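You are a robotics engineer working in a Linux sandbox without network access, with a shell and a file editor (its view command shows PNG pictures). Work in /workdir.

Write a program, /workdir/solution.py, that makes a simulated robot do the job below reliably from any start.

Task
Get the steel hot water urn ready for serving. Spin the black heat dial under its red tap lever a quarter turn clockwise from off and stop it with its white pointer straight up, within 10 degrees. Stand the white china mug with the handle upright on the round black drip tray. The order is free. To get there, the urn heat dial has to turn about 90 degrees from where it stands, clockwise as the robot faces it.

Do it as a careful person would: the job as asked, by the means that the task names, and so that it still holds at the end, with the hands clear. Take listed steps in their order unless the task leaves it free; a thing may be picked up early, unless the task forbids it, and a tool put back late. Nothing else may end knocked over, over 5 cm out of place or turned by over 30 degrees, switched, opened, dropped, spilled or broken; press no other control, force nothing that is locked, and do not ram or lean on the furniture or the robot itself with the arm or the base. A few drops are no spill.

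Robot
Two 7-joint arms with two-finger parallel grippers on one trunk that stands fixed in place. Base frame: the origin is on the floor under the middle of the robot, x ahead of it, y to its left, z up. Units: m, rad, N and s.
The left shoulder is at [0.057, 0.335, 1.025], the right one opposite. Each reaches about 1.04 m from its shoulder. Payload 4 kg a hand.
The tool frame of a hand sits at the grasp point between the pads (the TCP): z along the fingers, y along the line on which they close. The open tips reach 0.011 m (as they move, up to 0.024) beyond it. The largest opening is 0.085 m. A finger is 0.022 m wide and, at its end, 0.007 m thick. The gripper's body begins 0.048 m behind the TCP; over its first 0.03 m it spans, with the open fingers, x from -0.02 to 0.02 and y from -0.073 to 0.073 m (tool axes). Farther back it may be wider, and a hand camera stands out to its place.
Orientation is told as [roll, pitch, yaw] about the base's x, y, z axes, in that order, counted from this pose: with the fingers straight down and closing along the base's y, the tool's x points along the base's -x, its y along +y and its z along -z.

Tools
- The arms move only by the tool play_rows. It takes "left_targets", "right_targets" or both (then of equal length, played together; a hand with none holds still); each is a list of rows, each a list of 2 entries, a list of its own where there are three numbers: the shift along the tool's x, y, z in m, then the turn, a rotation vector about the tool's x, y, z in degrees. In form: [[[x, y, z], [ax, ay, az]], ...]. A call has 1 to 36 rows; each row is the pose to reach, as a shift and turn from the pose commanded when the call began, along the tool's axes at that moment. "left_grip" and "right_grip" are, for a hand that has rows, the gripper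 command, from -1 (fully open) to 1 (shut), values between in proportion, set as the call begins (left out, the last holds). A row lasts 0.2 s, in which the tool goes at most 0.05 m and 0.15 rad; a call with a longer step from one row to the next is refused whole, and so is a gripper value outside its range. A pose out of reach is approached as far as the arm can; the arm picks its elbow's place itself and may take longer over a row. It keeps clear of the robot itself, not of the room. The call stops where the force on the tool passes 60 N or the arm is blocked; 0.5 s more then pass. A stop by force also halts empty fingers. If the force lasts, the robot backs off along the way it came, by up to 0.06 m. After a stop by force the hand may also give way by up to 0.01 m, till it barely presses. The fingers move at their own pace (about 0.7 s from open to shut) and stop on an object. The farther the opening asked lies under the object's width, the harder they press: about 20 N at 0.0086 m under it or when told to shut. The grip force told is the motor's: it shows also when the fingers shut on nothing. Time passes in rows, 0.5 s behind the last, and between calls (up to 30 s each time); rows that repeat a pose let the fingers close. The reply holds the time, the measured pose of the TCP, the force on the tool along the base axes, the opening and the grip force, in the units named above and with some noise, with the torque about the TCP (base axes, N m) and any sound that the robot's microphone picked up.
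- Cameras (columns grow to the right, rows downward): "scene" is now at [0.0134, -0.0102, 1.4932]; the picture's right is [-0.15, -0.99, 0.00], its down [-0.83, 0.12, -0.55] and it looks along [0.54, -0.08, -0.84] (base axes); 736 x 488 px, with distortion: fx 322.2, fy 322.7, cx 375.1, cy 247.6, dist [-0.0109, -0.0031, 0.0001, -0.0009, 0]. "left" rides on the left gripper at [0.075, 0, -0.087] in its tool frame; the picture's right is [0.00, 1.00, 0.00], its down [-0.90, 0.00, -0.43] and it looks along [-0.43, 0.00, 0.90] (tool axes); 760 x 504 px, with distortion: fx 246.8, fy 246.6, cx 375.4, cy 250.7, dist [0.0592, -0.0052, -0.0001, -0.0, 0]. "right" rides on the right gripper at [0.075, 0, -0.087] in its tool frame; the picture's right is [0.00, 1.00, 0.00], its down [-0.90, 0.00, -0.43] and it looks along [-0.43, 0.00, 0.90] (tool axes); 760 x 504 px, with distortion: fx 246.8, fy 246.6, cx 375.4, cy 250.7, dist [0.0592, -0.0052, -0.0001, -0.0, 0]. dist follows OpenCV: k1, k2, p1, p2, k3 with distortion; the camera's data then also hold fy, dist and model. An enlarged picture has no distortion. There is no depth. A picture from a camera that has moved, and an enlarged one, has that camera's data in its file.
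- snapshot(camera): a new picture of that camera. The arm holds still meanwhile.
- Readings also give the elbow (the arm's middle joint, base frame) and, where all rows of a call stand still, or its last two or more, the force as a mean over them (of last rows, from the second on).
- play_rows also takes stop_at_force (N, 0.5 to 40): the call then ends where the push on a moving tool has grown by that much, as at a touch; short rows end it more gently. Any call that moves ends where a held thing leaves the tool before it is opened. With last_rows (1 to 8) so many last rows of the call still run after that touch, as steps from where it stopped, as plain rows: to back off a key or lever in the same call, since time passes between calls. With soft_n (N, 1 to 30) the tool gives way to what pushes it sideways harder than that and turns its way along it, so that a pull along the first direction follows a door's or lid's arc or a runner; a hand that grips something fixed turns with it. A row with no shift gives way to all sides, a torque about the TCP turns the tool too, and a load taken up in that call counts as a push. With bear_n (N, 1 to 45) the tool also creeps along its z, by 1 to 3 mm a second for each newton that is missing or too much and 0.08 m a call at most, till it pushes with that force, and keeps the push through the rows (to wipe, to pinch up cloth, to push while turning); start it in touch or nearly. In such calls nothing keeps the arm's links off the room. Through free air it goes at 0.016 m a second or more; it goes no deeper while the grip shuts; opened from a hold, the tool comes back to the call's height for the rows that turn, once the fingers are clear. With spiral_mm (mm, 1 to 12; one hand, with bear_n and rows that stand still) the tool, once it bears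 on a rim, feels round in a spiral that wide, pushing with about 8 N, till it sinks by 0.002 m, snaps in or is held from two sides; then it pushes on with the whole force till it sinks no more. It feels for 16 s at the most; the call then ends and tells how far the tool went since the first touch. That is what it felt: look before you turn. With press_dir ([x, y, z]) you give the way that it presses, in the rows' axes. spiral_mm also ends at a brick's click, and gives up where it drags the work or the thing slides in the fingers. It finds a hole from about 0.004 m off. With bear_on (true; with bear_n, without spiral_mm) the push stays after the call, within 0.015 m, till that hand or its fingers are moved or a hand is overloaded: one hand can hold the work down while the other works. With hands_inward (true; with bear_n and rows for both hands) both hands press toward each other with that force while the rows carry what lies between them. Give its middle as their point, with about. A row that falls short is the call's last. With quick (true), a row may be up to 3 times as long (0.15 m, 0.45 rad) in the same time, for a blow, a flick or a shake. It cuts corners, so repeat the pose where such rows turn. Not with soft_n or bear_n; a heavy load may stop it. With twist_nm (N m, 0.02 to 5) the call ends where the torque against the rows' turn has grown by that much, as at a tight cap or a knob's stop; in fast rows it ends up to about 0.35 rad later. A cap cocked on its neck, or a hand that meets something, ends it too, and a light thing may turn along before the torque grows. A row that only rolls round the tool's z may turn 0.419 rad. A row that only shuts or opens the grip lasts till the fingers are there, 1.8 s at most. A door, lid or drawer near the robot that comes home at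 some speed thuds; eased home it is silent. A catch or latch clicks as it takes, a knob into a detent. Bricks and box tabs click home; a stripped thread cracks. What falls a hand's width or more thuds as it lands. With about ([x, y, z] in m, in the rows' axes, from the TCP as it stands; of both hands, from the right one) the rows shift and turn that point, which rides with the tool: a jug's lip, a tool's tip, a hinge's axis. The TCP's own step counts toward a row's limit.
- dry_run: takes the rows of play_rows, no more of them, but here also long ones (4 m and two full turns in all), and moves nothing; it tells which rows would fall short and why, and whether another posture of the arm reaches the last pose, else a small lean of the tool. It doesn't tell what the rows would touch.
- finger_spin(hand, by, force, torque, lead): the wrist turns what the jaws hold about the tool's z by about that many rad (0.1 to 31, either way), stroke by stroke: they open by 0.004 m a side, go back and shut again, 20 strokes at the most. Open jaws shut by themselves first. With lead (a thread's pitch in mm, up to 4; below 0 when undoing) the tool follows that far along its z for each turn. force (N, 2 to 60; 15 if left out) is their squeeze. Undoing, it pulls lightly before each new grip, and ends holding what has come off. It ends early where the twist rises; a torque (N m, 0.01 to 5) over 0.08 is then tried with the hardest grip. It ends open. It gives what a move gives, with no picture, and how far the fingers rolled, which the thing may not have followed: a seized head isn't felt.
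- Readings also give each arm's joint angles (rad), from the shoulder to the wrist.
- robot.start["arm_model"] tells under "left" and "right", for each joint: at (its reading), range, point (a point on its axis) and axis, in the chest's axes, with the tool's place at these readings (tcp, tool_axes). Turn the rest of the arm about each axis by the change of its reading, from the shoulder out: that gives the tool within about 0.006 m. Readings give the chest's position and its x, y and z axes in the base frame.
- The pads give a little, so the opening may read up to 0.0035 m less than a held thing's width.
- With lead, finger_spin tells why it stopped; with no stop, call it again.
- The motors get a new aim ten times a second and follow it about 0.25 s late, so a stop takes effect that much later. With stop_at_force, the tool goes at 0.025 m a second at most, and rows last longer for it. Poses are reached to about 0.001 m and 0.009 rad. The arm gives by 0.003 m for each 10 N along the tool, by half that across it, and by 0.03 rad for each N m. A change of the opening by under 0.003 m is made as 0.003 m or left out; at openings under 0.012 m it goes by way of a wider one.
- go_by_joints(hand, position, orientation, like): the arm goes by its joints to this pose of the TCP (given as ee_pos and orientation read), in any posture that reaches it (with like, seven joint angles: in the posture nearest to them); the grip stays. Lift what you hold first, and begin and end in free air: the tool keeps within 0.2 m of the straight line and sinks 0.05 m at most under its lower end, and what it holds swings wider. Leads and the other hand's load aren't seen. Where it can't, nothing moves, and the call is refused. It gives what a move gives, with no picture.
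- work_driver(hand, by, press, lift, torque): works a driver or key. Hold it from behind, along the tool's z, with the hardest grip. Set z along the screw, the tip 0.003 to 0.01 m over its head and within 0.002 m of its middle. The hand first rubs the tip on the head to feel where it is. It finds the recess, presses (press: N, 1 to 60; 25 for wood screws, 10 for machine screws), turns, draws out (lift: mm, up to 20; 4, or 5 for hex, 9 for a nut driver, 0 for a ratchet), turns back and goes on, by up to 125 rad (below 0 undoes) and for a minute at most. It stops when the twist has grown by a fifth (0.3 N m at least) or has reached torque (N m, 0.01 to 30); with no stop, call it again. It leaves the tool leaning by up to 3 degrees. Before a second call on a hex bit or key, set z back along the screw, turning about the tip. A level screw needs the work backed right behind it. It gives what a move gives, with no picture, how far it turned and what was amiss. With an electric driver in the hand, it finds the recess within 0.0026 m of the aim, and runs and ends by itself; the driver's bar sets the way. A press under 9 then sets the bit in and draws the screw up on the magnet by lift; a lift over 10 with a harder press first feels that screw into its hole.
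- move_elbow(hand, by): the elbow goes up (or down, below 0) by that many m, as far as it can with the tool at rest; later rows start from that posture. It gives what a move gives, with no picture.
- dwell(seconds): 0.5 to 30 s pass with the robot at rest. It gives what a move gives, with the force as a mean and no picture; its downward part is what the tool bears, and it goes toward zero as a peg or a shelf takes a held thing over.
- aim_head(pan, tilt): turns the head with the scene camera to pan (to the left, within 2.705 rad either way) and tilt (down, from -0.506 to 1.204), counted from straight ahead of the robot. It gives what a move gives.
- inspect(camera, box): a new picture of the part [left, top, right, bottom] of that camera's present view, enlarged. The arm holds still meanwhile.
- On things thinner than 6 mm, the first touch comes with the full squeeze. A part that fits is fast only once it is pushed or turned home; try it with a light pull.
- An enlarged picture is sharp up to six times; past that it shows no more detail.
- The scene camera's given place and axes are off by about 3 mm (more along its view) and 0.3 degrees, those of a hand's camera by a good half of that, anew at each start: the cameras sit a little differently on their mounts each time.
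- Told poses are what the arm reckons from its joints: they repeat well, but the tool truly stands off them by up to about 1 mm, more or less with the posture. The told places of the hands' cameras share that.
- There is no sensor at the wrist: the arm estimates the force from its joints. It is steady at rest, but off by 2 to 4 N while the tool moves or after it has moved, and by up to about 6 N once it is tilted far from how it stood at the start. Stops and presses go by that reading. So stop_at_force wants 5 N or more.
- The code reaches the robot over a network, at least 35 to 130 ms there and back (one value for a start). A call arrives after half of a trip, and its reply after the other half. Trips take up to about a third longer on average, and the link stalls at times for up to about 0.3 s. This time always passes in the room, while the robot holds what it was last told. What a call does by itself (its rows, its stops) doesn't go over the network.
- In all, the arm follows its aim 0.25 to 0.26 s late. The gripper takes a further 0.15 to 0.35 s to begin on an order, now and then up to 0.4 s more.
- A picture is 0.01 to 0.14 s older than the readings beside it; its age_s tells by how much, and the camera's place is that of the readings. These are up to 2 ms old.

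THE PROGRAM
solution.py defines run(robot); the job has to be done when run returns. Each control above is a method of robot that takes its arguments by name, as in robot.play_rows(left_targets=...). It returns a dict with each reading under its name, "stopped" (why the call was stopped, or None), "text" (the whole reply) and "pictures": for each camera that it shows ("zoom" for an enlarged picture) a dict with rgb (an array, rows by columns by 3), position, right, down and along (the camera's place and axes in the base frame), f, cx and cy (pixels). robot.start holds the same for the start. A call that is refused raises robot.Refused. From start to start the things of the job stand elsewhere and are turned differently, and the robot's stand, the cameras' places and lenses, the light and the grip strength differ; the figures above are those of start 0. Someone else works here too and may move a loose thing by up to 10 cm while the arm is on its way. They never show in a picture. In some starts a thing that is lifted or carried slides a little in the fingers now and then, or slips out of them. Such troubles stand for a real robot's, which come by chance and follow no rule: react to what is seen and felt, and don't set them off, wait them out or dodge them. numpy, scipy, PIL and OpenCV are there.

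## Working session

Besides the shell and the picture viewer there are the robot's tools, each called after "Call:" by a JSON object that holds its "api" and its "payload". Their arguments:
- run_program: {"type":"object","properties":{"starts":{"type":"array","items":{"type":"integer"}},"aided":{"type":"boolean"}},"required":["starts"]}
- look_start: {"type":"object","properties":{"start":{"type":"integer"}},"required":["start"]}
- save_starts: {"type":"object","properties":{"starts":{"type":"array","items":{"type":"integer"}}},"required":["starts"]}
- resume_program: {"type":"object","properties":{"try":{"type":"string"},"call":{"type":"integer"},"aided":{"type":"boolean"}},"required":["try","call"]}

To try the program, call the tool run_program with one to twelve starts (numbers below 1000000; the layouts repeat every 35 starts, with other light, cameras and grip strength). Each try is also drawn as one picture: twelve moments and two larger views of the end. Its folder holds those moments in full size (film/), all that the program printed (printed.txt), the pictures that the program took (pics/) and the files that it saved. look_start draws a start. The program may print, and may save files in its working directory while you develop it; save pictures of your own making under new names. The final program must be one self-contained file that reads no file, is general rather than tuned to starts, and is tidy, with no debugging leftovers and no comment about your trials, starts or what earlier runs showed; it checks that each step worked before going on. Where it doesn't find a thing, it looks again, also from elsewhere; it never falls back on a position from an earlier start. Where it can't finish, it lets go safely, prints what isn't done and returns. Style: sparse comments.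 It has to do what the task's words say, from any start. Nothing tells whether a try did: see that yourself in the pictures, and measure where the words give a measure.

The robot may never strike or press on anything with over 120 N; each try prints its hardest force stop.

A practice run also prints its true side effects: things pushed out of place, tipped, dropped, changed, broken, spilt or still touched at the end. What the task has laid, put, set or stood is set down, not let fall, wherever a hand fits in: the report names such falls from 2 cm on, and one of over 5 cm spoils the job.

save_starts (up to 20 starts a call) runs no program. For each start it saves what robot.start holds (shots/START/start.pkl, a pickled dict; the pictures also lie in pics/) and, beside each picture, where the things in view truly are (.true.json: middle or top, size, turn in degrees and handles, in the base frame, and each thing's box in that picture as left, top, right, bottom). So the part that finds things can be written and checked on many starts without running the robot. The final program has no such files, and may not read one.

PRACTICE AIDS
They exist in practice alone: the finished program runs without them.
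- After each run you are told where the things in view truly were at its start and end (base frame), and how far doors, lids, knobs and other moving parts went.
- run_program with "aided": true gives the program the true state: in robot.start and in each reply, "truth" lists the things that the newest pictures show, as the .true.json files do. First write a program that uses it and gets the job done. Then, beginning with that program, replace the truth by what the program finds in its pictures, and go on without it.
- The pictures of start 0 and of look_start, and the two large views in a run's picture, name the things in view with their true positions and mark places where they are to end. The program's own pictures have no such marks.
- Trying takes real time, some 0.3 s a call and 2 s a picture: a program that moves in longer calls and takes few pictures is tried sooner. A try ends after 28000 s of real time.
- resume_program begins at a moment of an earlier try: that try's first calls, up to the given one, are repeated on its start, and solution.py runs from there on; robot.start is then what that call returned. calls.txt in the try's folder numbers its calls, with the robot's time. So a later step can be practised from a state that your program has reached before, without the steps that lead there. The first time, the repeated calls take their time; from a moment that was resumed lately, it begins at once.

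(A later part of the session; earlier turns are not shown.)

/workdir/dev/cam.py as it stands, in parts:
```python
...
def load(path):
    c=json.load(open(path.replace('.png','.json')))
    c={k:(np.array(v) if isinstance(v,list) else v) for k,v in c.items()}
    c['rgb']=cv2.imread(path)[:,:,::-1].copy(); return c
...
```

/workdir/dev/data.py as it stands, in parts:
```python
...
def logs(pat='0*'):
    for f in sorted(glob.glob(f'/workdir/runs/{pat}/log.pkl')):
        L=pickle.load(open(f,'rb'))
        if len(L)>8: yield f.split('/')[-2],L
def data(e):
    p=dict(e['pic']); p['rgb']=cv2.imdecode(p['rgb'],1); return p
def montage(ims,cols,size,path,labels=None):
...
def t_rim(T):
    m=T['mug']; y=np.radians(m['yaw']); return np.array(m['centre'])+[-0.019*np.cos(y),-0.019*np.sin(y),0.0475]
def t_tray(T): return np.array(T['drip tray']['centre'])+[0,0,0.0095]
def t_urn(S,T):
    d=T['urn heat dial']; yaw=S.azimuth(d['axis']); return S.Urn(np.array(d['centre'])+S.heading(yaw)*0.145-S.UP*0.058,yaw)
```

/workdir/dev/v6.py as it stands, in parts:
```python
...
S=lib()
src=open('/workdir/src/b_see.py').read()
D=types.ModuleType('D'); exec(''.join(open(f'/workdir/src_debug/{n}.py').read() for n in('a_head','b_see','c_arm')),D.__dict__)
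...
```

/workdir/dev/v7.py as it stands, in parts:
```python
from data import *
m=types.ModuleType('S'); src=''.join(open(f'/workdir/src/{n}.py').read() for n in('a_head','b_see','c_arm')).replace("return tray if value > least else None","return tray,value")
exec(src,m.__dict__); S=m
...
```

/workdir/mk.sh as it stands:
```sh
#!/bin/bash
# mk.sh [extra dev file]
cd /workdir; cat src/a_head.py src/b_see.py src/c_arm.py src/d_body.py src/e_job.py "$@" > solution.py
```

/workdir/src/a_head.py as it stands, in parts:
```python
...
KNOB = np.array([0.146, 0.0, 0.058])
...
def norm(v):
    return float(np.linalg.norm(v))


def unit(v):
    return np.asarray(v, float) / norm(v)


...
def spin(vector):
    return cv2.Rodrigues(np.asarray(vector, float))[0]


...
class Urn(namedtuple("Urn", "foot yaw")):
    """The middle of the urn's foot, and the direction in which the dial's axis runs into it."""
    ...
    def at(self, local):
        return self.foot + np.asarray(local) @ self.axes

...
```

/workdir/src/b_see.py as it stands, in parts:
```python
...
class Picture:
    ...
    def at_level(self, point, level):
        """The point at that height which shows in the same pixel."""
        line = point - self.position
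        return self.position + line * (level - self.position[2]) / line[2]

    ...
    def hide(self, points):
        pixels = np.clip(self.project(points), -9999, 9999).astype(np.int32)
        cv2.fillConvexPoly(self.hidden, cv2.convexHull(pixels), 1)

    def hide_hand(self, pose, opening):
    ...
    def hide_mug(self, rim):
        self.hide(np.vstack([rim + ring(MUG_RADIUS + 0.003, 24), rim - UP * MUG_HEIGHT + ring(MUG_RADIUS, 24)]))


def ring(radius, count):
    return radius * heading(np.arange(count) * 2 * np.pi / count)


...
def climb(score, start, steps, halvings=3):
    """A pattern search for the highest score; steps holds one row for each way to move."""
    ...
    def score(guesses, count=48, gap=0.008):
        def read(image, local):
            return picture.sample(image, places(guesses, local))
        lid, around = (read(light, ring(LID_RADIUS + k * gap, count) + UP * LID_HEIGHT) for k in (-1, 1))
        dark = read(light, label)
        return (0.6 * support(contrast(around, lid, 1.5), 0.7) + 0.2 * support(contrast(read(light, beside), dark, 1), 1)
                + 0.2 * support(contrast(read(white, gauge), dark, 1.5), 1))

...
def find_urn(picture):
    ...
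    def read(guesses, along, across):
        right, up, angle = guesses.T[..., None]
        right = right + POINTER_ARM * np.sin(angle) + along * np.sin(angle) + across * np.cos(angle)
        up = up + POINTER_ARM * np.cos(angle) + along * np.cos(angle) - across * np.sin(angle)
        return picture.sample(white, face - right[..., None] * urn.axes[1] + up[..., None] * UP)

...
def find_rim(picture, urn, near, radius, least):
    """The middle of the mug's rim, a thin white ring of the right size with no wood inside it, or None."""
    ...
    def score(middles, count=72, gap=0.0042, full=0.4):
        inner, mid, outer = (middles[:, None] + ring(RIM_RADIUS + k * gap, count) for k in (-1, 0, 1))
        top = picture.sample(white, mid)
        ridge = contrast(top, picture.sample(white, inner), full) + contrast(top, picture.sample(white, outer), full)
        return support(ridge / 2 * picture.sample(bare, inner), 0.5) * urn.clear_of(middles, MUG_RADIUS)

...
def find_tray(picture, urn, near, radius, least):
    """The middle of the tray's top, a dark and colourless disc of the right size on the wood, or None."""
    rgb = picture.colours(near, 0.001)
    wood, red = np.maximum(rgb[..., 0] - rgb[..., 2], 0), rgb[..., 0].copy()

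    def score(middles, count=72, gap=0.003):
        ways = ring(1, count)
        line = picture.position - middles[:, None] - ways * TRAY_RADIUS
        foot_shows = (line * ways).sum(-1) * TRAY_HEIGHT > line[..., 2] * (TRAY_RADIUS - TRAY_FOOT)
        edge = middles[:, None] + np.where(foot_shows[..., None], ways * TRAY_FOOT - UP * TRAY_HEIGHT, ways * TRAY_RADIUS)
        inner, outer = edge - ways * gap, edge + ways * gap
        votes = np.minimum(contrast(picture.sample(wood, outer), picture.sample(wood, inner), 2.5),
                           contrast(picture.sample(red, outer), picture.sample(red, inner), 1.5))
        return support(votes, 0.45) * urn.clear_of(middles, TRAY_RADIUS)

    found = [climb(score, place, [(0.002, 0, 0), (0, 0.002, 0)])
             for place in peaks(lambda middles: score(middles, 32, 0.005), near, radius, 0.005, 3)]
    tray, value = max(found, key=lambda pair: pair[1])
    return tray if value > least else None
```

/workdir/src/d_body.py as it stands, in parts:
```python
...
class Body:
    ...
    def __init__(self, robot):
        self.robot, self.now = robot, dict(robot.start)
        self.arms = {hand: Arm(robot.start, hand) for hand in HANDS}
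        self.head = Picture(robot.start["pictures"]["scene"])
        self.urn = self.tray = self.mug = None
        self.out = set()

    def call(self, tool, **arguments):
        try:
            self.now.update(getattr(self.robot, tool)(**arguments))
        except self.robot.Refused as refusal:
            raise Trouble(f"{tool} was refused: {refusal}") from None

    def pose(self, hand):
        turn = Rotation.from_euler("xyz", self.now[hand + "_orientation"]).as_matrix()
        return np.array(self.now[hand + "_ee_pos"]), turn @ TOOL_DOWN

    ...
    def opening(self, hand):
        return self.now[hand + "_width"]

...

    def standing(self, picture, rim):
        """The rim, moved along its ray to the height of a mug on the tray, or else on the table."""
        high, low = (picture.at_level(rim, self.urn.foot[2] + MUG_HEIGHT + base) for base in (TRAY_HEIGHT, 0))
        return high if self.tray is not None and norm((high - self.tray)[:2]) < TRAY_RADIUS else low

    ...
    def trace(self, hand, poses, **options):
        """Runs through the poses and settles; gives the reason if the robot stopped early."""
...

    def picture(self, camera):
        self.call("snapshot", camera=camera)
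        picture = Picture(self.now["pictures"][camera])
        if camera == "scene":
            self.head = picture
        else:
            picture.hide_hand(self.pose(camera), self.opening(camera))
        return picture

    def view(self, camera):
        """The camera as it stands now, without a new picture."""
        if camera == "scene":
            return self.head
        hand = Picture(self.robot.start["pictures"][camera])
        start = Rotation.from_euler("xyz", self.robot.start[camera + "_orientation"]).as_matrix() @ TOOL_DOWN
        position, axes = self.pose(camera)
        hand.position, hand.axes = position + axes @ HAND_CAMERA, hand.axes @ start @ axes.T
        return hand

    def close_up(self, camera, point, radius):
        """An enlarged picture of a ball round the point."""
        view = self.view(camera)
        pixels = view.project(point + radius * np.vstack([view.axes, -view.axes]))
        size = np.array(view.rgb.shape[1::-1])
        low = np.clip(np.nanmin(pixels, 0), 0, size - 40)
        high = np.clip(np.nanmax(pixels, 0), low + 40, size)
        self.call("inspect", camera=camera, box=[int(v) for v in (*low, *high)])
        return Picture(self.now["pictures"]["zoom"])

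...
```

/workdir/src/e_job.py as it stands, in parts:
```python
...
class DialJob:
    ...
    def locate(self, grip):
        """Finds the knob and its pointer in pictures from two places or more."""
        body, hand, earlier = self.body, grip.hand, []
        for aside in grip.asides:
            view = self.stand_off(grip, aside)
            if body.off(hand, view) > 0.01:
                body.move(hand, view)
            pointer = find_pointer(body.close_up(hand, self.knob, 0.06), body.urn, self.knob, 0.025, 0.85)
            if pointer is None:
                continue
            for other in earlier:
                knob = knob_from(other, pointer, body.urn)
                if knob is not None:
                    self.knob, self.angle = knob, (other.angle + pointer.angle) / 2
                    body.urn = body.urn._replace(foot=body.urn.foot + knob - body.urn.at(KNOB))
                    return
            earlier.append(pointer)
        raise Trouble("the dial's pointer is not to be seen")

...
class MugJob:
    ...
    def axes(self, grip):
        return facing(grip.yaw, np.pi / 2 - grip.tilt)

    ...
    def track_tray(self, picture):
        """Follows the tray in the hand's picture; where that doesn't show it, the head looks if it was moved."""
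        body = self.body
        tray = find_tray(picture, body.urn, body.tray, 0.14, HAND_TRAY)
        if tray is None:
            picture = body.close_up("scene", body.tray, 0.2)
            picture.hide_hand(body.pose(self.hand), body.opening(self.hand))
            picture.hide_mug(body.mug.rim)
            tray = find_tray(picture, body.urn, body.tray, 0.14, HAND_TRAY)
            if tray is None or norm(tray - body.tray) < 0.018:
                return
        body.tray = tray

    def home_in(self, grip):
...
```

Call:
{"api": "run_program", "payload": {"starts": [4,106]}}

```text
start 4: the program ran to its end; ended at 189 s after 110 calls; force stops 0; side effects: none; picture: runs/011_start4/film.png
truly, at the start (base frame, m): urn heat dial middle [0.735, -0.055, 0.768], turned to 0.0 degrees (shut 0.0, open 180.0); mug middle [0.603, 0.169, 0.757], turned 84.0 degrees; urn drip grid top [0.593, -0.027, 0.728], turned 160.0 degrees; urn tap lever middle [0.704, -0.066, 0.908], turned to 0.0 degrees (shut 0.0, open 60.0); drip tray middle [0.587, -0.021, 0.719], turned -135.0 degrees; urn lid middle [0.871, -0.005, 1.071], turned -70.0 degrees
truly, at the end (base frame, m): urn heat dial middle [0.735, -0.055, 0.768], turned to 89.0 degrees (shut 0.0, open 180.0); mug middle [0.608, -0.004, 0.775], turned 70.0 degrees; urn drip grid top [0.593, -0.027, 0.728], turned 160.0 degrees
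truly, parts that move: urn heat dial turns from 0 (shut) to 180 (open) degrees: 0 at the start, 0 to 89 on the way, 89 at the end; urn tap lever turns from 0 (shut) to 60 (open) degrees: 0 at the start, 0 to 0 on the way, 0 at the end
Trouble: the mug did not end in the middle of the tray
Done: the heat dial's pointer stands straight up
Done: the mug stands on the drip tray

start 106: the program ran to its end; ended at 164 s after 86 calls; force stops 0; side effects: none; picture: runs/011_start106/film.png
truly, at the start (base frame, m): urn heat dial middle [0.431, -0.559, 0.768], turned to 0.0 degrees (shut 0.0, open 180.0); mug middle [0.549, -0.254, 0.757], turned 40.0 degrees; urn drip grid top [0.35, -0.438, 0.728], turned 115.0 degrees; urn tap lever middle [0.401, -0.545, 0.908], turned to 0.0 degrees (shut 0.0, open 60.0); urn lid middle [0.562, -0.62, 1.071], turned -115.0 degrees; urn plug middle [0.15, -0.788, 0.62], turned -180.0 degrees; urn cord middle [0.287, -0.735, 0.618]
truly, at the end (base frame, m): urn heat dial middle [0.431, -0.559, 0.768], turned to 89.3 degrees (shut 0.0, open 180.0); mug middle [0.368, -0.426, 0.775], turned 18.0 degrees; urn drip grid top [0.35, -0.438, 0.728], turned 115.0 degrees; urn tap lever middle [0.401, -0.545, 0.908], turned to 0.0 degrees (shut 0.0, open 60.0); drip tray middle [0.35, -0.43, 0.719], turned 180.0 degrees
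truly, parts that move: urn heat dial turns from 0 (shut) to 180 (open) degrees: 0 at the start, 0 to 89.3 on the way, 89.3 at the end; urn tap lever turns from 0 (shut) to 60 (open) degrees: 0 at the start, 0 to 0 on the way, 0 at the end; thermometer needle turns from -120 (shut) to 120 (open) degrees: -80 at the start, -80 to -63.3 on the way, -63.3 at the end
Done: the heat dial's pointer stands straight up
Done: the mug stands on the drip tray
```

```bash
cd /workdir && cut -c1-230 runs/011_start4/trace.txt | sed -n '1,30p;52,200p'
```

```text
    urn None None rim None None tray None
1 play_rows right 2.0 7 [0.3433, -0.2393, 1.0289] F [2.9, 0.3, 3.2] w 0.0853 0.0 []
2 go_by_joints right 6.6 0 [0.1079, -0.6023, 1.0339] F [2.4, 1.4, 3.3] w 0.0853 0.0 []
3 play_rows left 8.4 6 [0.3505, 0.2715, 1.025] F [-0.4, -0.2, 3.3] w 0.0853 0.1 []
4 go_by_joints left 13.3 0 [0.1082, 0.6029, 1.0336] F [1.0, -0.1, 2.0] w 0.0853 0.0 []
5 snapshot {'camera': 'scene'}
6 aim_head {'pan': -0.12159989744615443, 'tilt': 0.6773005576071325}
7 snapshot {'camera': 'scene'}
    urn [0.8863, -0.0046, 0.7172] 19.5 rim None None tray None
8 aim_head {'pan': 0.1447072435322214, 'tilt': 0.8531417950859386}
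9 snapshot {'camera': 'scene'}
10 inspect {'camera': 'scene', 'box': [270, 130, 495, 355]}
    urn [0.8863, -0.0046, 0.7172] 19.5 rim [0.6107, 0.1531, 0.8122] 84 tray [0.596, -0.0174, 0.7357]
11 inspect {'camera': 'scene', 'box': [307, 209, 402, 304]}
    urn [0.8863, -0.0046, 0.7172] 19.5 rim [0.6102, 0.1527, 0.8122] 84 tray [0.596, -0.0174, 0.7357]
12 go_by_joints right 23.8 0 [0.3297, -0.2691, 1.034] F [2.4, -0.7, 3.6] w 0.0853 0.1 []
13 go_by_joints right 31.8 0 [0.6636, -0.0524, 0.8113] F [4.0, -0.1, 2.7] w 0.0853 0.0 []
14 inspect {'camera': 'right', 'box': [336, 177, 490, 330]}
15 play_rows right 33.8 4 [0.6833, -0.1076, 0.8116] F [3.4, 0.0, 2.4] w 0.0853 0.1 []
16 inspect {'camera': 'right', 'box': [260, 177, 414, 331]}
    urn [0.872, -0.008, 0.7086] 19.5 rim [0.6102, 0.1527, 0.8122] 84 tray [0.596, -0.0174, 0.7357]
17 play_rows right 36.2 5 [0.6895, -0.0697, 0.781] F [3.9, -0.4, 1.3] w 0.0445 0.1 []
18 play_rows right 39.0 11 [0.7226, -0.0604, 0.7701] F [2.6, -0.6, 2.9] w 0.0445 0.1 []
19 play_rows right 41.4 6 [0.7227, -0.0607, 0.7705] F [3.0, -1.8, 2.3] w 0.0296 22.8 []
20 play_rows right 44.2 11 [0.7229, -0.0612, 0.7704] F [3.4, 1.3, 2.4] w 0.0296 23.0 []
21 play_rows right 46.4 6 [0.7229, -0.0612, 0.7704] F [3.1, 1.6, 2.0] w 0.0439 0.0 []
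22 inspect {'camera': 'right', 'box': [305, 230, 447, 372]}
    angle -66.4 knob [0.7344, -0.0568, 0.7666]
23 play_rows right 49.3 10 [0.7221, -0.0607, 0.77] F [4.2, -0.2, 2.8] w 0.0439 0.1 []
24 play_rows right 51.7 6 [0.7222, -0.0609, 0.77] F [3.9, 0.4, 1.7] w 0.0296 22.7 []
42 go_by_joints right 94.2 0 [0.1084, -0.6025, 1.0339] F [2.0, 0.8, 1.2] w 0.0439 0.1 []
43 snapshot {'camera': 'scene'}
44 aim_head {'pan': -0.10752437793920944, 'tilt': 0.6990565194778331}
45 snapshot {'camera': 'scene'}
    urn [0.872, -0.008, 0.7086] 19.5 rim None None tray None
46 aim_head {'pan': 0.14077205091167544, 'tilt': 0.8679876871065881}
47 snapshot {'camera': 'scene'}
48 inspect {'camera': 'scene', 'box': [269, 131, 495, 356]}
    urn [0.872, -0.008, 0.7086] 19.5 rim [0.6181, 0.1546, 0.8036] 84 tray [0.6025, -0.0175, 0.7271]
49 inspect {'camera': 'scene', 'box': [307, 205, 401, 299]}
    urn [0.872, -0.008, 0.7086] 19.5 rim [0.6176, 0.1543, 0.8036] 84 tray [0.6025, -0.0175, 0.7271]
50 go_by_joints left 104.1 0 [0.3232, 0.2435, 1.0339] F [0.7, 1.0, 1.4] w 0.0853 0.1 []
51 go_by_joints left 106.3 0 [0.5931, 0.1621, 0.9127] F [-1.3, 2.4, 1.3] w 0.0853 0.0 []
52 snapshot {'camera': 'left'}
    urn [0.872, -0.008, 0.7086] 19.5 rim [0.6019, 0.151, 0.8036] 87 tray [0.588, -0.023, 0.7271]
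53 play_rows left 108.2 5 [0.5875, 0.1155, 0.8506] F [-1.3, 2.0, 1.5] w 0.0416 0.0 []
54 snapshot {'camera': 'left'}
    urn [0.872, -0.008, 0.7086] 19.5 rim [0.6015, 0.1529, 0.8036] 87 tray [0.588, -0.023, 0.7271]
55 play_rows left 111.6 13 [0.5865, 0.1165, 0.7984] F [-1.7, 1.1, 2.9] w 0.0416 0.1 []
56 snapshot {'camera': 'left'}
    urn [0.872, -0.008, 0.7086] 19.5 rim [0.6021, 0.1538, 0.8036] 87 tray [0.588, -0.023, 0.7271]
57 play_rows left 114.2 6 [0.587, 0.1173, 0.7986] F [0.3, 2.0, 4.7] w 0.0073 22.7 []
58 snapshot {'camera': 'left'}
    urn [0.872, -0.008, 0.7086] 19.5 rim [0.6005, 0.1508, 0.8072] 87 tray [0.5855, -0.0258, 0.7271]
59 play_rows left 116.7 8 [0.5815, 0.0791, 0.81] F [1.9, 1.1, -1.7] w 0.0068 22.6 []
    urn [0.872, -0.008, 0.7086] 19.5 rim [0.5969, 0.1118, 0.8185] 87 tray [0.5855, -0.0258, 0.7271]
60 snapshot {'camera': 'left'}
    urn [0.872, -0.008, 0.7086] 19.5 rim [0.5969, 0.1147, 0.8124] 87 tray [0.5855, -0.0258, 0.7271]
61 inspect {'camera': 'scene', 'box': [344, 203, 490, 349]}
    urn [0.872, -0.008, 0.7086] 19.5 rim [0.5969, 0.1147, 0.8124] 87 tray [0.6022, -0.0178, 0.7271]
62 play_rows left 120.6 15 [0.5807, -0.0506, 0.8359] F [-1.2, 1.3, -1.6] w 0.0068 22.8 []
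    urn [0.872, -0.008, 0.7086] 19.5 rim [0.6022, -0.0183, 0.8383] 87 tray [0.6022, -0.0178, 0.7271]
63 snapshot {'camera': 'left'}
    urn [0.872, -0.008, 0.7086] 19.5 rim [0.6021, -0.018, 0.8377] 87 tray [0.6022, -0.0178, 0.7271]
64 inspect {'camera': 'scene', 'box': [343, 199, 486, 343]}
65 play_rows left 124.0 17 [0.5808, -0.0504, 0.8204] F [-0.4, 1.8, 0.3] w 0.0068 23.2 ["stopped in row 12 (left hand): the force on the tool changed by as much as was asked; the commanded pose now lies on the row's line, as far al
66 play_rows left 126.4 6 [0.5807, -0.0503, 0.8204] F [-0.2, 1.7, 0.9] w 0.0424 0.1 []
67 play_rows left 128.4 7 [0.5806, -0.05, 0.8823] F [0.2, 2.6, 1.0] w 0.0424 0.0 []
68 go_by_joints left 131.4 0 [0.2805, 0.1633, 1.034] F [3.0, 0.2, 0.6] w 0.0424 0.1 []
69 go_by_joints left 137.2 0 [0.1081, 0.603, 1.0338] F [0.4, 0.5, 1.5] w 0.0424 0.0 []
70 snapshot {'camera': 'scene'}
71 aim_head {'pan': -0.1070286449613949, 'tilt': 0.697635928645014}
72 snapshot {'camera': 'scene'}
    urn [0.872, -0.008, 0.7086] 19.5 rim None None tray None
73 aim_head {'pan': 0.14047131985352695, 'tilt': 0.8680721227354598}
74 snapshot {'camera': 'scene'}
75 inspect {'camera': 'scene', 'box': [268, 130, 494, 356]}
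    urn [0.872, -0.008, 0.7086] 19.5 rim [0.6185, -0.0222, 0.8221] 69 tray [0.6025, -0.018, 0.7271]
76 inspect {'camera': 'scene', 'box': [369, 205, 466, 302]}
    urn [0.872, -0.008, 0.7086] 19.5 rim [0.618, -0.0225, 0.8221] 69 tray [0.6025, -0.018, 0.7271]
77 snapshot {'camera': 'scene'}
78 aim_head {'pan': -0.10688225169023746, 'tilt': 0.6976320142992696}
79 snapshot {'camera': 'scene'}
    urn [0.872, -0.008, 0.7086] 19.5 rim None None tray None
80 aim_head {'pan': 0.1406004066424495, 'tilt': 0.8679240356245984}
81 snapshot {'camera': 'scene'}
82 inspect {'camera': 'scene', 'box': [269, 130, 495, 356]}
    urn [0.872, -0.008, 0.7086] 19.5 rim [0.6184, -0.0223, 0.8221] 69 tray [0.6027, -0.0185, 0.7271]
83 inspect {'camera': 'scene', 'box': [370, 205, 467, 302]}
    urn [0.872, -0.008, 0.7086] 19.5 rim [0.6179, -0.0225, 0.8221] 69 tray [0.6027, -0.0185, 0.7271]
84 go_by_joints left 152.5 0 [0.2924, 0.18, 1.0337] F [0.9, 0.1, 2.3] w 0.0424 0.2 []
85 go_by_joints left 155.1 0 [0.5956, -0.0088, 0.9315] F [0.8, 2.6, 1.3] w 0.0424 0.1 []
86 play_rows left 157.4 6 [0.5955, -0.0085, 0.9322] F [0.1, 2.6, 1.5] w 0.0853 0.0 []
87 snapshot {'camera': 'left'}
    urn [0.872, -0.008, 0.7086] 19.5 rim [0.6039, -0.0235, 0.8221] 69 tray [0.6027, -0.0185, 0.7271]
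88 inspect {'camera': 'scene', 'box': [343, 198, 487, 342]}
89 play_rows left 159.4 5 [0.5812, -0.0542, 0.8683] F [-0.3, 3.3, 2.8] w 0.0416 0.0 []
90 snapshot {'camera': 'left'}
    urn [0.872, -0.008, 0.7086] 19.5 rim [0.6044, -0.0219, 0.8221] 69 tray [0.6027, -0.0185, 0.7271]
91 play_rows left 162.8 13 [0.5817, -0.0531, 0.816] F [0.5, 1.3, 2.2] w 0.0416 0.1 []
92 snapshot {'camera': 'left'}
    urn [0.872, -0.008, 0.7086] 19.5 rim [0.6049, -0.0208, 0.8221] 69 tray [0.6027, -0.0185, 0.7271]
93 play_rows left 165.4 6 [0.5819, -0.0531, 0.8163] F [0.2, 1.1, 1.8] w 0.0068 23.1 []
94 snapshot {'camera': 'left'}
    urn [0.872, -0.008, 0.7086] 19.5 rim [0.6029, -0.0232, 0.8244] 69 tray [0.6027, -0.0185, 0.7271]
95 inspect {'camera': 'scene', 'box': [343, 198, 487, 342]}
96 play_rows left 167.7 7 [0.5815, -0.0485, 0.8297] F [2.0, 1.5, -1.9] w 0.0068 22.9 []
    urn [0.872, -0.008, 0.7086] 19.5 rim [0.6025, -0.0185, 0.8375] 69 tray [0.6027, -0.0185, 0.7271]
97 snapshot {'camera': 'left'}
    urn [0.872, -0.008, 0.7086] 19.5 rim [0.6024, -0.0183, 0.837] 69 tray [0.6027, -0.0185, 0.7271]
98 inspect {'camera': 'scene', 'box': [343, 198, 487, 342]}
99 play_rows left 170.8 17 [0.5819, -0.0486, 0.8167] F [1.2, 1.5, -0.5] w 0.0068 23.1 ["stopped in row 11 (left hand): the force on the tool changed by as much as was asked; the commanded pose now lies on the row's line, as far al
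100 play_rows left 173.2 6 [0.5819, -0.0485, 0.8167] F [0.5, 2.1, 1.6] w 0.0424 0.1 []
101 play_rows left 175.2 7 [0.5819, -0.0482, 0.8826] F [0.9, 1.5, -0.4] w 0.0424 0.0 []
102 go_by_joints left 178.1 0 [0.2809, 0.1647, 1.0339] F [1.5, 2.4, 0.7] w 0.0424 0.1 []
103 go_by_joints left 183.9 0 [0.1084, 0.603, 1.0338] F [2.9, 1.0, 2.2] w 0.0424 0.1 []
104 snapshot {'camera': 'scene'}
105 aim_head {'pan': -0.10677476246236876, 'tilt': 0.6975132113807431}
106 snapshot {'camera': 'scene'}
    urn [0.872, -0.008, 0.7086] 19.5 rim None None tray None
107 aim_head {'pan': 0.1403209447291901, 'tilt': 0.868146034293716}
108 snapshot {'camera': 'scene'}
109 inspect {'camera': 'scene', 'box': [269, 130, 494, 356]}
    urn [0.872, -0.008, 0.7086] 19.5 rim [0.6168, -0.0192, 0.8221] 69 tray [0.603, -0.018, 0.7271]
110 inspect {'camera': 'scene', 'box': [368, 206, 465, 303]}
```

View /workdir/runs/011_start4/film.png

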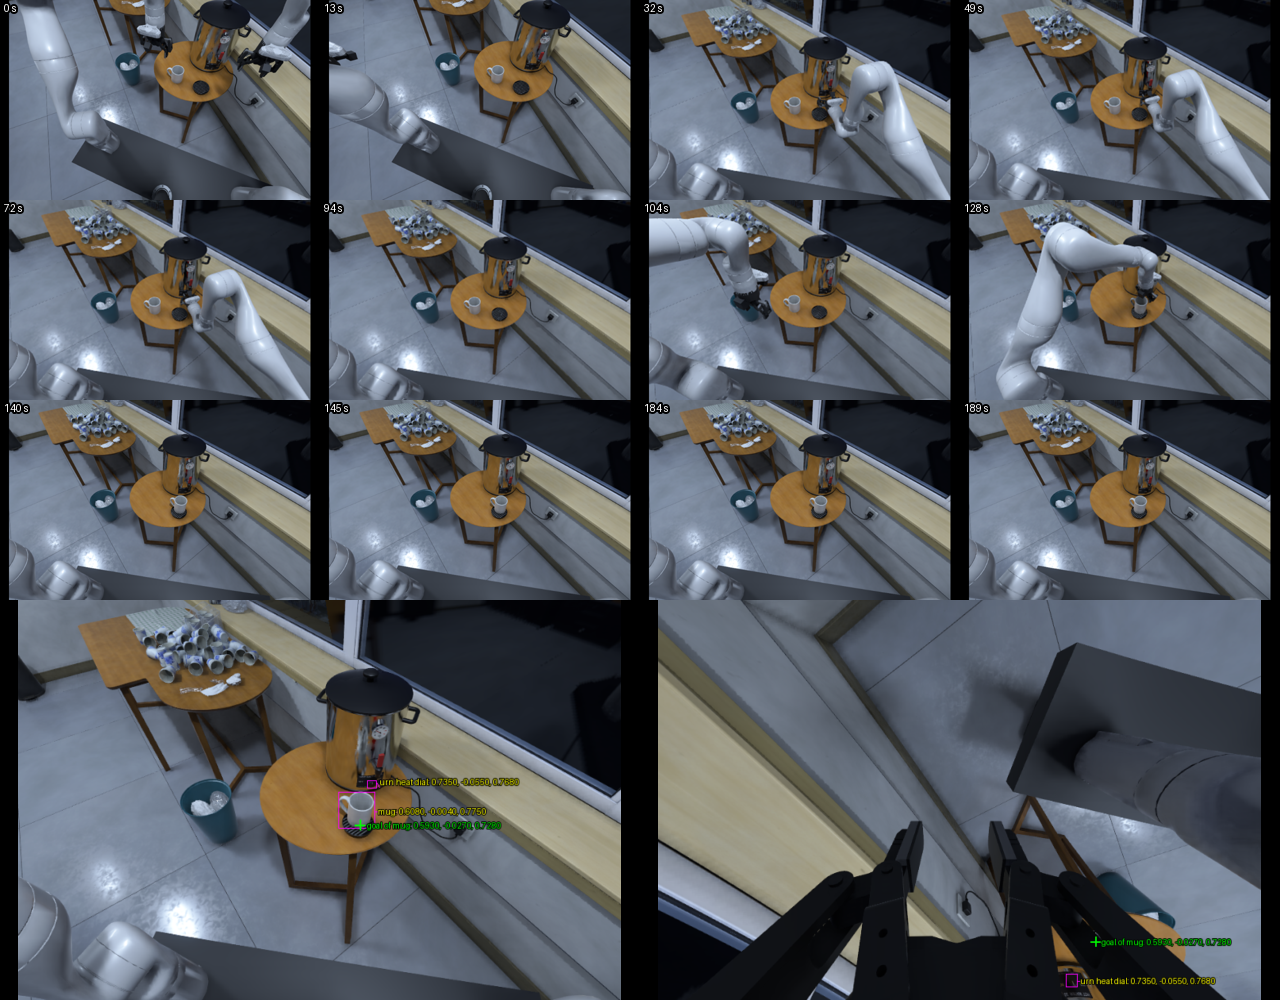

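```bash
cd /workdir && ls runs/011_start4/pics | head -50 | tr '\n' ' '; ls runs/011_start4; cat runs/011_start4/pics/060_left.json 2>/dev/null | head -c 900
```

```text
000_left.json 000_left.png 000_right.json 000_right.png 000_scene.json 000_scene.png 007_scene.json 007_scene.png 009_scene.json 009_scene.png 011_scene.json 011_scene.png 012_zoom.json 012_zoom.png 013_zoom.json 013_zoom.png 018_zoom.json 018_zoom.png 020_zoom.json 020_zoom.png 028_zoom.json 028_zoom.png 035_zoom.json 035_zoom.png 042_zoom.json 042_zoom.png 048_zoom.json 048_zoom.png 052_zoom.json 052_zoom.png 057_scene.json 057_scene.png 059_scene.json 059_scene.png 061_scene.json 061_scene.png 062_zoom.json 062_zoom.png 063_zoom.json 063_zoom.png 067_left.json 067_left.png 069_left.json 069_left.png 072_left.json 072_left.png 074_left.json 074_left.png 076_left.json 076_left.png calls.txt
film
film.png
pics
printed.txt
solution.py
trace.txt
```

```bash
cd /workdir && ls runs/011_start4/pics | grep left.png | tr '\n' ' '; cat runs/011_start4/pics/076_left.json; echo; sed -n '74,82p' runs/011_start4/calls.txt | cut -c1-200; cd dev; python3 - <<'EOF'
from data import *
F=sorted(glob.glob('../runs/011_start4/pics/*_left.png'))[4:9]
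montage([cv2.imread(f)[...,::-1] for f in F[:4]],2,(760,504),'../pics/b.png',[f[-12:] for f in F])
EOF
```

```text
000_left.png 067_left.png 069_left.png 072_left.png 074_left.png 076_left.png 080_left.png 107_left.png 110_left.png 112_left.png 115_left.png 118_left.png {"position": [0.6283, 0.0605, 0.9139], "right": [-0.3794, -0.9253, 0.006], "down": [-0.9097, 0.3742, 0.1804], "along": [-0.1692, 0.063, -0.9835], "f": 246.8, "cx": 375.4, "cy": 250.7, "fy": 246.6, "dist": [0.0592, -0.0052, -0.0001, -0.0, 0], "model": "radial", "age_s": 0.031}
74 140.4 s snapshot
75 140.5 s inspect
76 141.9 s inspect
77 142.1 s snapshot
78 143.5 s aim_head
79 143.6 s snapshot
80 145.1 s aim_head
81 145.3 s snapshot
82 145.4 s inspect
```

View /workdir/pics/b.png

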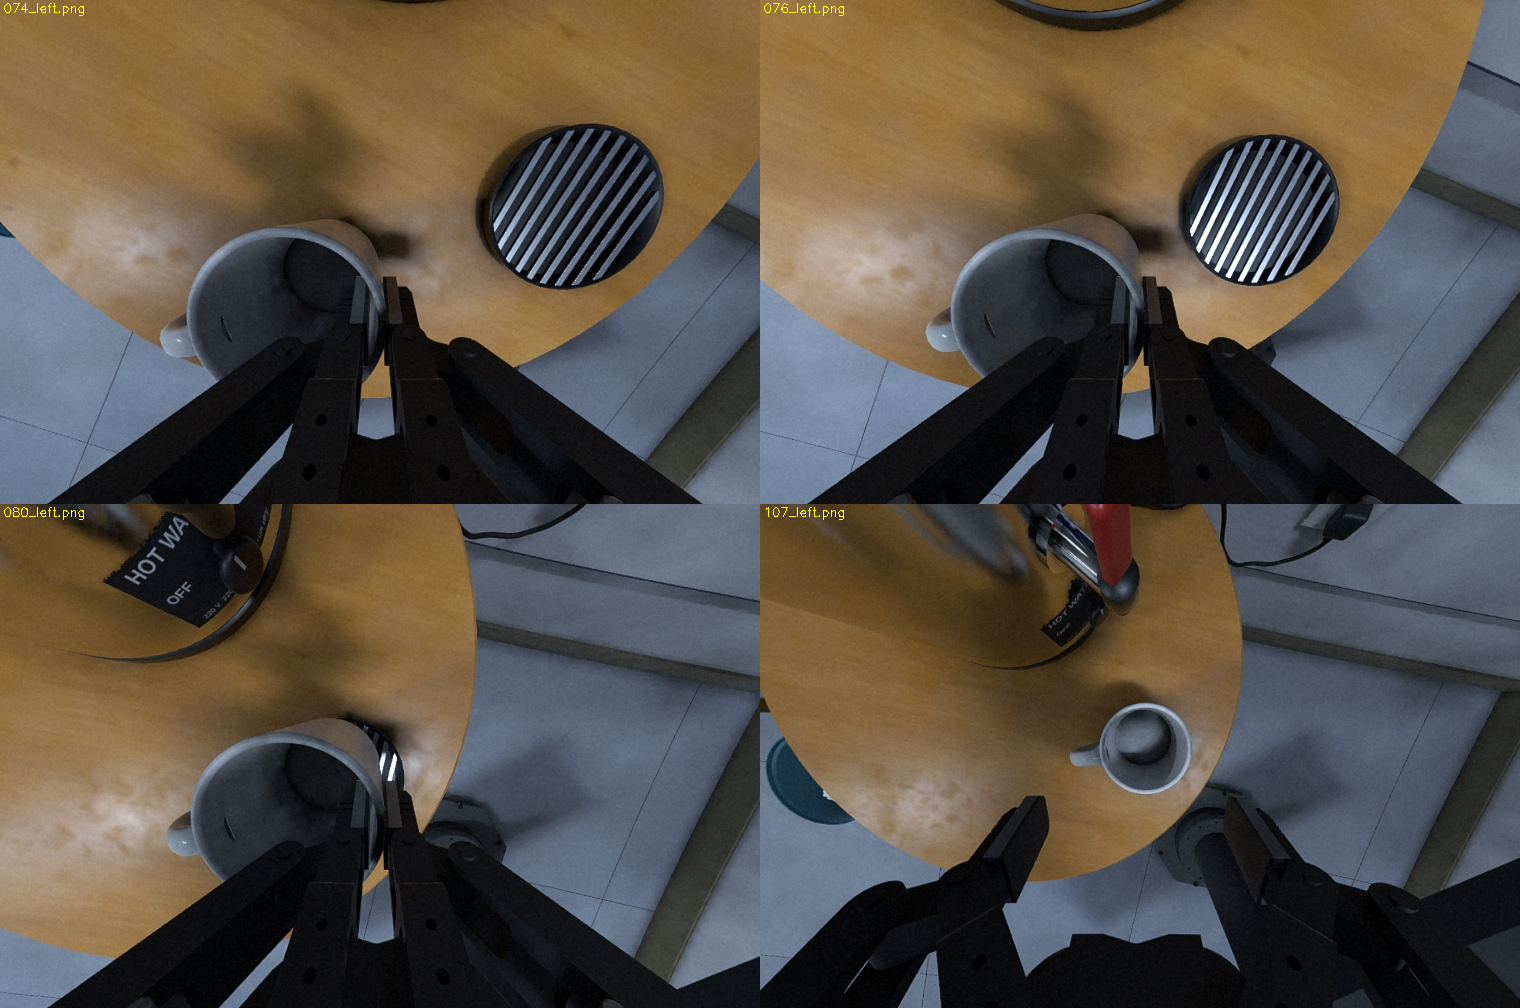

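```bash
cd /workdir && python3 - <<'EOF'
p='src/b_see.py'; s=open(p).read()
s=s.replace('''    wood, red = np.maximum(rgb[..., 0] - rgb[..., 2], 0), rgb[..., 0].copy()
''','''    wood = np.maximum(rgb[..., 0] - rgb[..., 2], 0)
    bar_width = int(0.008 * picture.focal[0] / norm(near - picture.position)) | 1
    red = ndimage.grey_opening(picture.rgb[..., 0], bar_width)
''')
open(p,'w').write(s)
EOF
cd dev && sed -i 's/^for R,F in .*/for R,F in ((0.0535,0.049),(0.053,0.049),(0.054,0.0495)):/' v7.py && python3 v7.py && cat > v8.py <<'EOF'
from data import *
m=types.ModuleType('S'); src=''.join(open(f'/workdir/src/{n}.py').read() for n in('a_head','b_see','c_arm')).replace("return tray if value > least else None","return tray,value")
exec(src,m.__dict__); S=m
mm=lambda v:str(np.round(v*1000).astype(int)).replace('  ',' ')
d=json.load(open('../runs/011_start4/pics/076_left.json')); d['rgb']=cv2.imread('../runs/011_start4/pics/076_left.png')[...,::-1]
U=S.Urn(np.array([0.872,-0.008,0.7086]),0.34); print(S.find_tray(S.Picture(d),U,np.array([0.6,-0.02,0.7271]),0.14,0))
E={}
for n,L in logs('010*'):
    U=t_urn(S,L[0]['truth']); p0=S.Picture(data(L[1])); u=S.find_urn(p0)
    H=[e for e in L if e['call']=='inspect' and e['args']['camera']=='scene']; e=H[1]; T=t_rim(e['truth']); tt=t_tray(e['truth'])
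    for name,loc in (('none',None),('knob',S.KNOB),('foot',[0,0,0]),('front',[0.135,0,0]),('mid',[0.05,0,0.17]),('lid',[0,0,0.33])):
        p=S.Picture(data(e))
        if loc is not None:
            true=u.at(loc)+U.at(S.KNOB)-u.at(S.KNOB)
            p.axes=p.axes@S.spin(np.cross(S.unit(u.at(loc)-p0.position),S.unit(true-p0.position))).T
        r=S.find_rim(p,U,T,0.03,0.7); y,v=S.find_tray(p,U,tt,0.03,0)
        E.setdefault(name,[]).append((S.norm(p.at_level(r,T[2])-T),S.norm(y-tt)))
    p.hide_mug(r); p.hide(tt+S.ring(0.07,20)); print(n,'false tray %.2f'%S.find_tray(p,U,tt,0.55,0)[1],end=' | ')
print()
for k,v in E.items(): print(k,'mean',mm(np.mean(v,0)),'max',mm(np.max(v,0)))
EOF
python3 v8.py
```

```text
0.0535 0.049 free bias -0.1 max 3.4 v 0.83/0.86 | under bias 2.5 max 6.8 v 0.55/0.73 | hover bias -3.4 max 10.2 v 0.49/0.79 | near bias -4.2 max 7.0 v 0.82/0.89 | over bias -0.8 max 3.6 v 0.47/0.78
0.053 0.049 free bias 0.4 max 3.2 v 0.84/0.86 | under bias 2.6 max 6.8 v 0.52/0.73 | hover bias -2.9 max 8.8 v 0.49/0.79 | near bias -4.4 max 8.1 v 0.80/0.88 | over bias -1.4 max 3.8 v 0.47/0.79
0.054 0.0495 free bias -0.5 max 2.9 v 0.81/0.84 | under bias 2.2 max 5.8 v 0.54/0.72 | hover bias -3.0 max 8.7 v 0.49/0.79 | near bias -4.3 max 6.9 v 0.82/0.89 | over bias -0.3 max 3.6 v 0.46/0.77
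(array([ 0.5863, -0.0215,  0.7271]), 0.905245574755176)
010_start10 false tray 0.19 | 010_start13 false tray 0.17 | 010_start17 false tray 0.20 | 010_start2 false tray 0.22 | 010_start22 false tray 0.22 | 010_start26 false tray 0.18 | 010_start29 false tray 0.18 | 010_start3 false tray 0.23 | 010_start33 false tray 0.20 | 010_start36 false tray 0.18 | 010_start5 false tray 0.17 | 010_start8 false tray 0.19 | 
none mean [6 6] max [10 13]
knob mean [3 3] max [4 3]
foot mean [3 2] max [5 4]
front mean [3 3] max [4 3]
mid mean [3 2] max [5 4]
lid mean [2 2] max [6 5]
```

```bash
cd /workdir && python3 - <<'EOF'
p='src/b_see.py'; s=open(p).read()
s=s.replace("    red = ndimage.grey_opening(picture.rgb[..., 0], bar_width)\n","    red = ndimage.grey_opening(np.nan_to_num(rgb[..., 0]), bar_width)\n")
s=s.replace('''    tray, value = max(found, key=lambda pair: pair[1])
    return tray if value > least else None
''','''    tray, value = max(found, key=lambda pair: pair[1])
    tray = climb(lambda middles: score(middles, gap=0.0018), tray, [(0.001, 0, 0), (0, 0.001, 0)], 1)[0]
    return tray if value > least else None
''')
open(p,'w').write(s)
EOF
cd dev && sed -i 's/^for R,F in .*/for R,F in ((0.0535,0.049),(0.053,0.048),(0.053,0.05),(0.054,0.0495),(0.052,0.049)):/' v7.py && python3 v7.py
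```

```text
0.0535 0.049 free bias -1.8 max 3.8 v 0.82/0.85 | under bias -0.5 max 1.7 v 0.51/0.71 | hover bias -2.8 max 8.7 v 0.49/0.78 | near bias -3.3 max 6.9 v 0.80/0.88 | over bias 0.3 max 3.8 v 0.45/0.77
0.053 0.048 free bias -1.6 max 4.5 v 0.84/0.86 | under bias -1.2 max 3.1 v 0.50/0.71 | hover bias -3.3 max 8.2 v 0.50/0.78 | near bias -3.0 max 6.9 v 0.78/0.87 | over bias -0.3 max 3.9 v 0.45/0.78
0.053 0.05 free bias -1.1 max 3.2 v 0.80/0.83 | under bias 1.5 max 9.5 v 0.51/0.70 | hover bias -2.5 max 9.3 v 0.50/0.77 | near bias -3.1 max 6.3 v 0.80/0.88 | over bias -0.3 max 3.9 v 0.45/0.78
0.054 0.0495 free bias -2.3 max 4.4 v 0.80/0.83 | under bias -0.4 max 2.0 v 0.51/0.70 | hover bias -3.2 max 9.8 v 0.50/0.78 | near bias -3.7 max 7.7 v 0.82/0.88 | over bias 1.1 max 4.8 v 0.44/0.76
0.052 0.049 free bias -0.5 max 3.3 v 0.82/0.85 | under bias 0.7 max 8.1 v 0.53/0.70 | hover bias -1.6 max 7.0 v 0.47/0.76 | near bias -2.1 max 6.9 v 0.75/0.84 | over bias -1.4 max 3.8 v 0.45/0.78
```

```bash
cd /workdir && python3 - <<'EOF'
p='src/d_body.py'; s=open(p).read()
s=s.replace('''        self.urn = self.tray = self.mug = None
''','''        self.skew = np.eye(3)
        self.urn = self.tray = self.mug = None
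''')
s=s.replace('''    def standing(self, picture, rim):''','''    def place_knob(self, knob):
        """Shifts the urn to where a hand saw its knob, and corrects the head's aim by the difference."""
        guess, eye = self.urn.at(KNOB), self.head.position
        self.urn = self.urn._replace(foot=self.urn.foot + knob - guess)
        self.skew = spin(np.cross(unit(guess - eye), unit(knob - eye))) @ self.skew

    def standing(self, picture, rim):''')
old=s[s.index('    def picture(self, camera):'):s.index('    def view(self, camera):')]
s=s.replace(old,'''    def develop(self, camera, name):
        picture = Picture(self.now["pictures"][name])
        if camera == "scene":
            picture.axes = picture.axes @ self.skew.T
        return picture

    def picture(self, camera):
        self.call("snapshot", camera=camera)
        picture = self.develop(camera, camera)
        if camera == "scene":
            self.head = picture
        else:
            picture.hide_hand(self.pose(camera), self.opening(camera))
        return picture

''')
s=s.replace('''        return Picture(self.now["pictures"]["zoom"])''','''        return self.develop(camera, "zoom")''')
open(p,'w').write(s)
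p='src/e_job.py'; s=open(p).read()
s=s.replace('''                    body.urn = body.urn._replace(foot=body.urn.foot + knob - body.urn.at(KNOB))
''','''                    body.place_knob(knob)
''')
s=s.replace('''        """Follows the tray in the hand's picture; where that doesn't show it, the head looks if it was moved."""''','''        """Follows the tray if it was moved; where the hand's picture doesn't show it, the head looks."""''')
s=s.replace('''            if tray is None or norm(tray - body.tray) < 0.018:
                return
        body.tray = tray
''','''        if tray is not None and norm(tray - body.tray) > 0.012:
            body.tray = tray
''')
open(p,'w').write(s)
EOF
./mk.sh dev/spy.py && python3 -c "import solution"
cat > dev/res.py <<'EOF'
import sys,glob,re
for f in sorted(glob.glob(f'/workdir/runs/{sys.argv[1]}*/trace.txt')):
    L=open(f).read().split('\n')
    print(f.split('/')[-2],[l.split()[1] for l in L if l.startswith('    angle')],'|',[l for l in L if l.startswith('    urn')][-1].strip(),'| stops',sum('stopped' in l for l in L))
EOF
```

```text
(no output)
```

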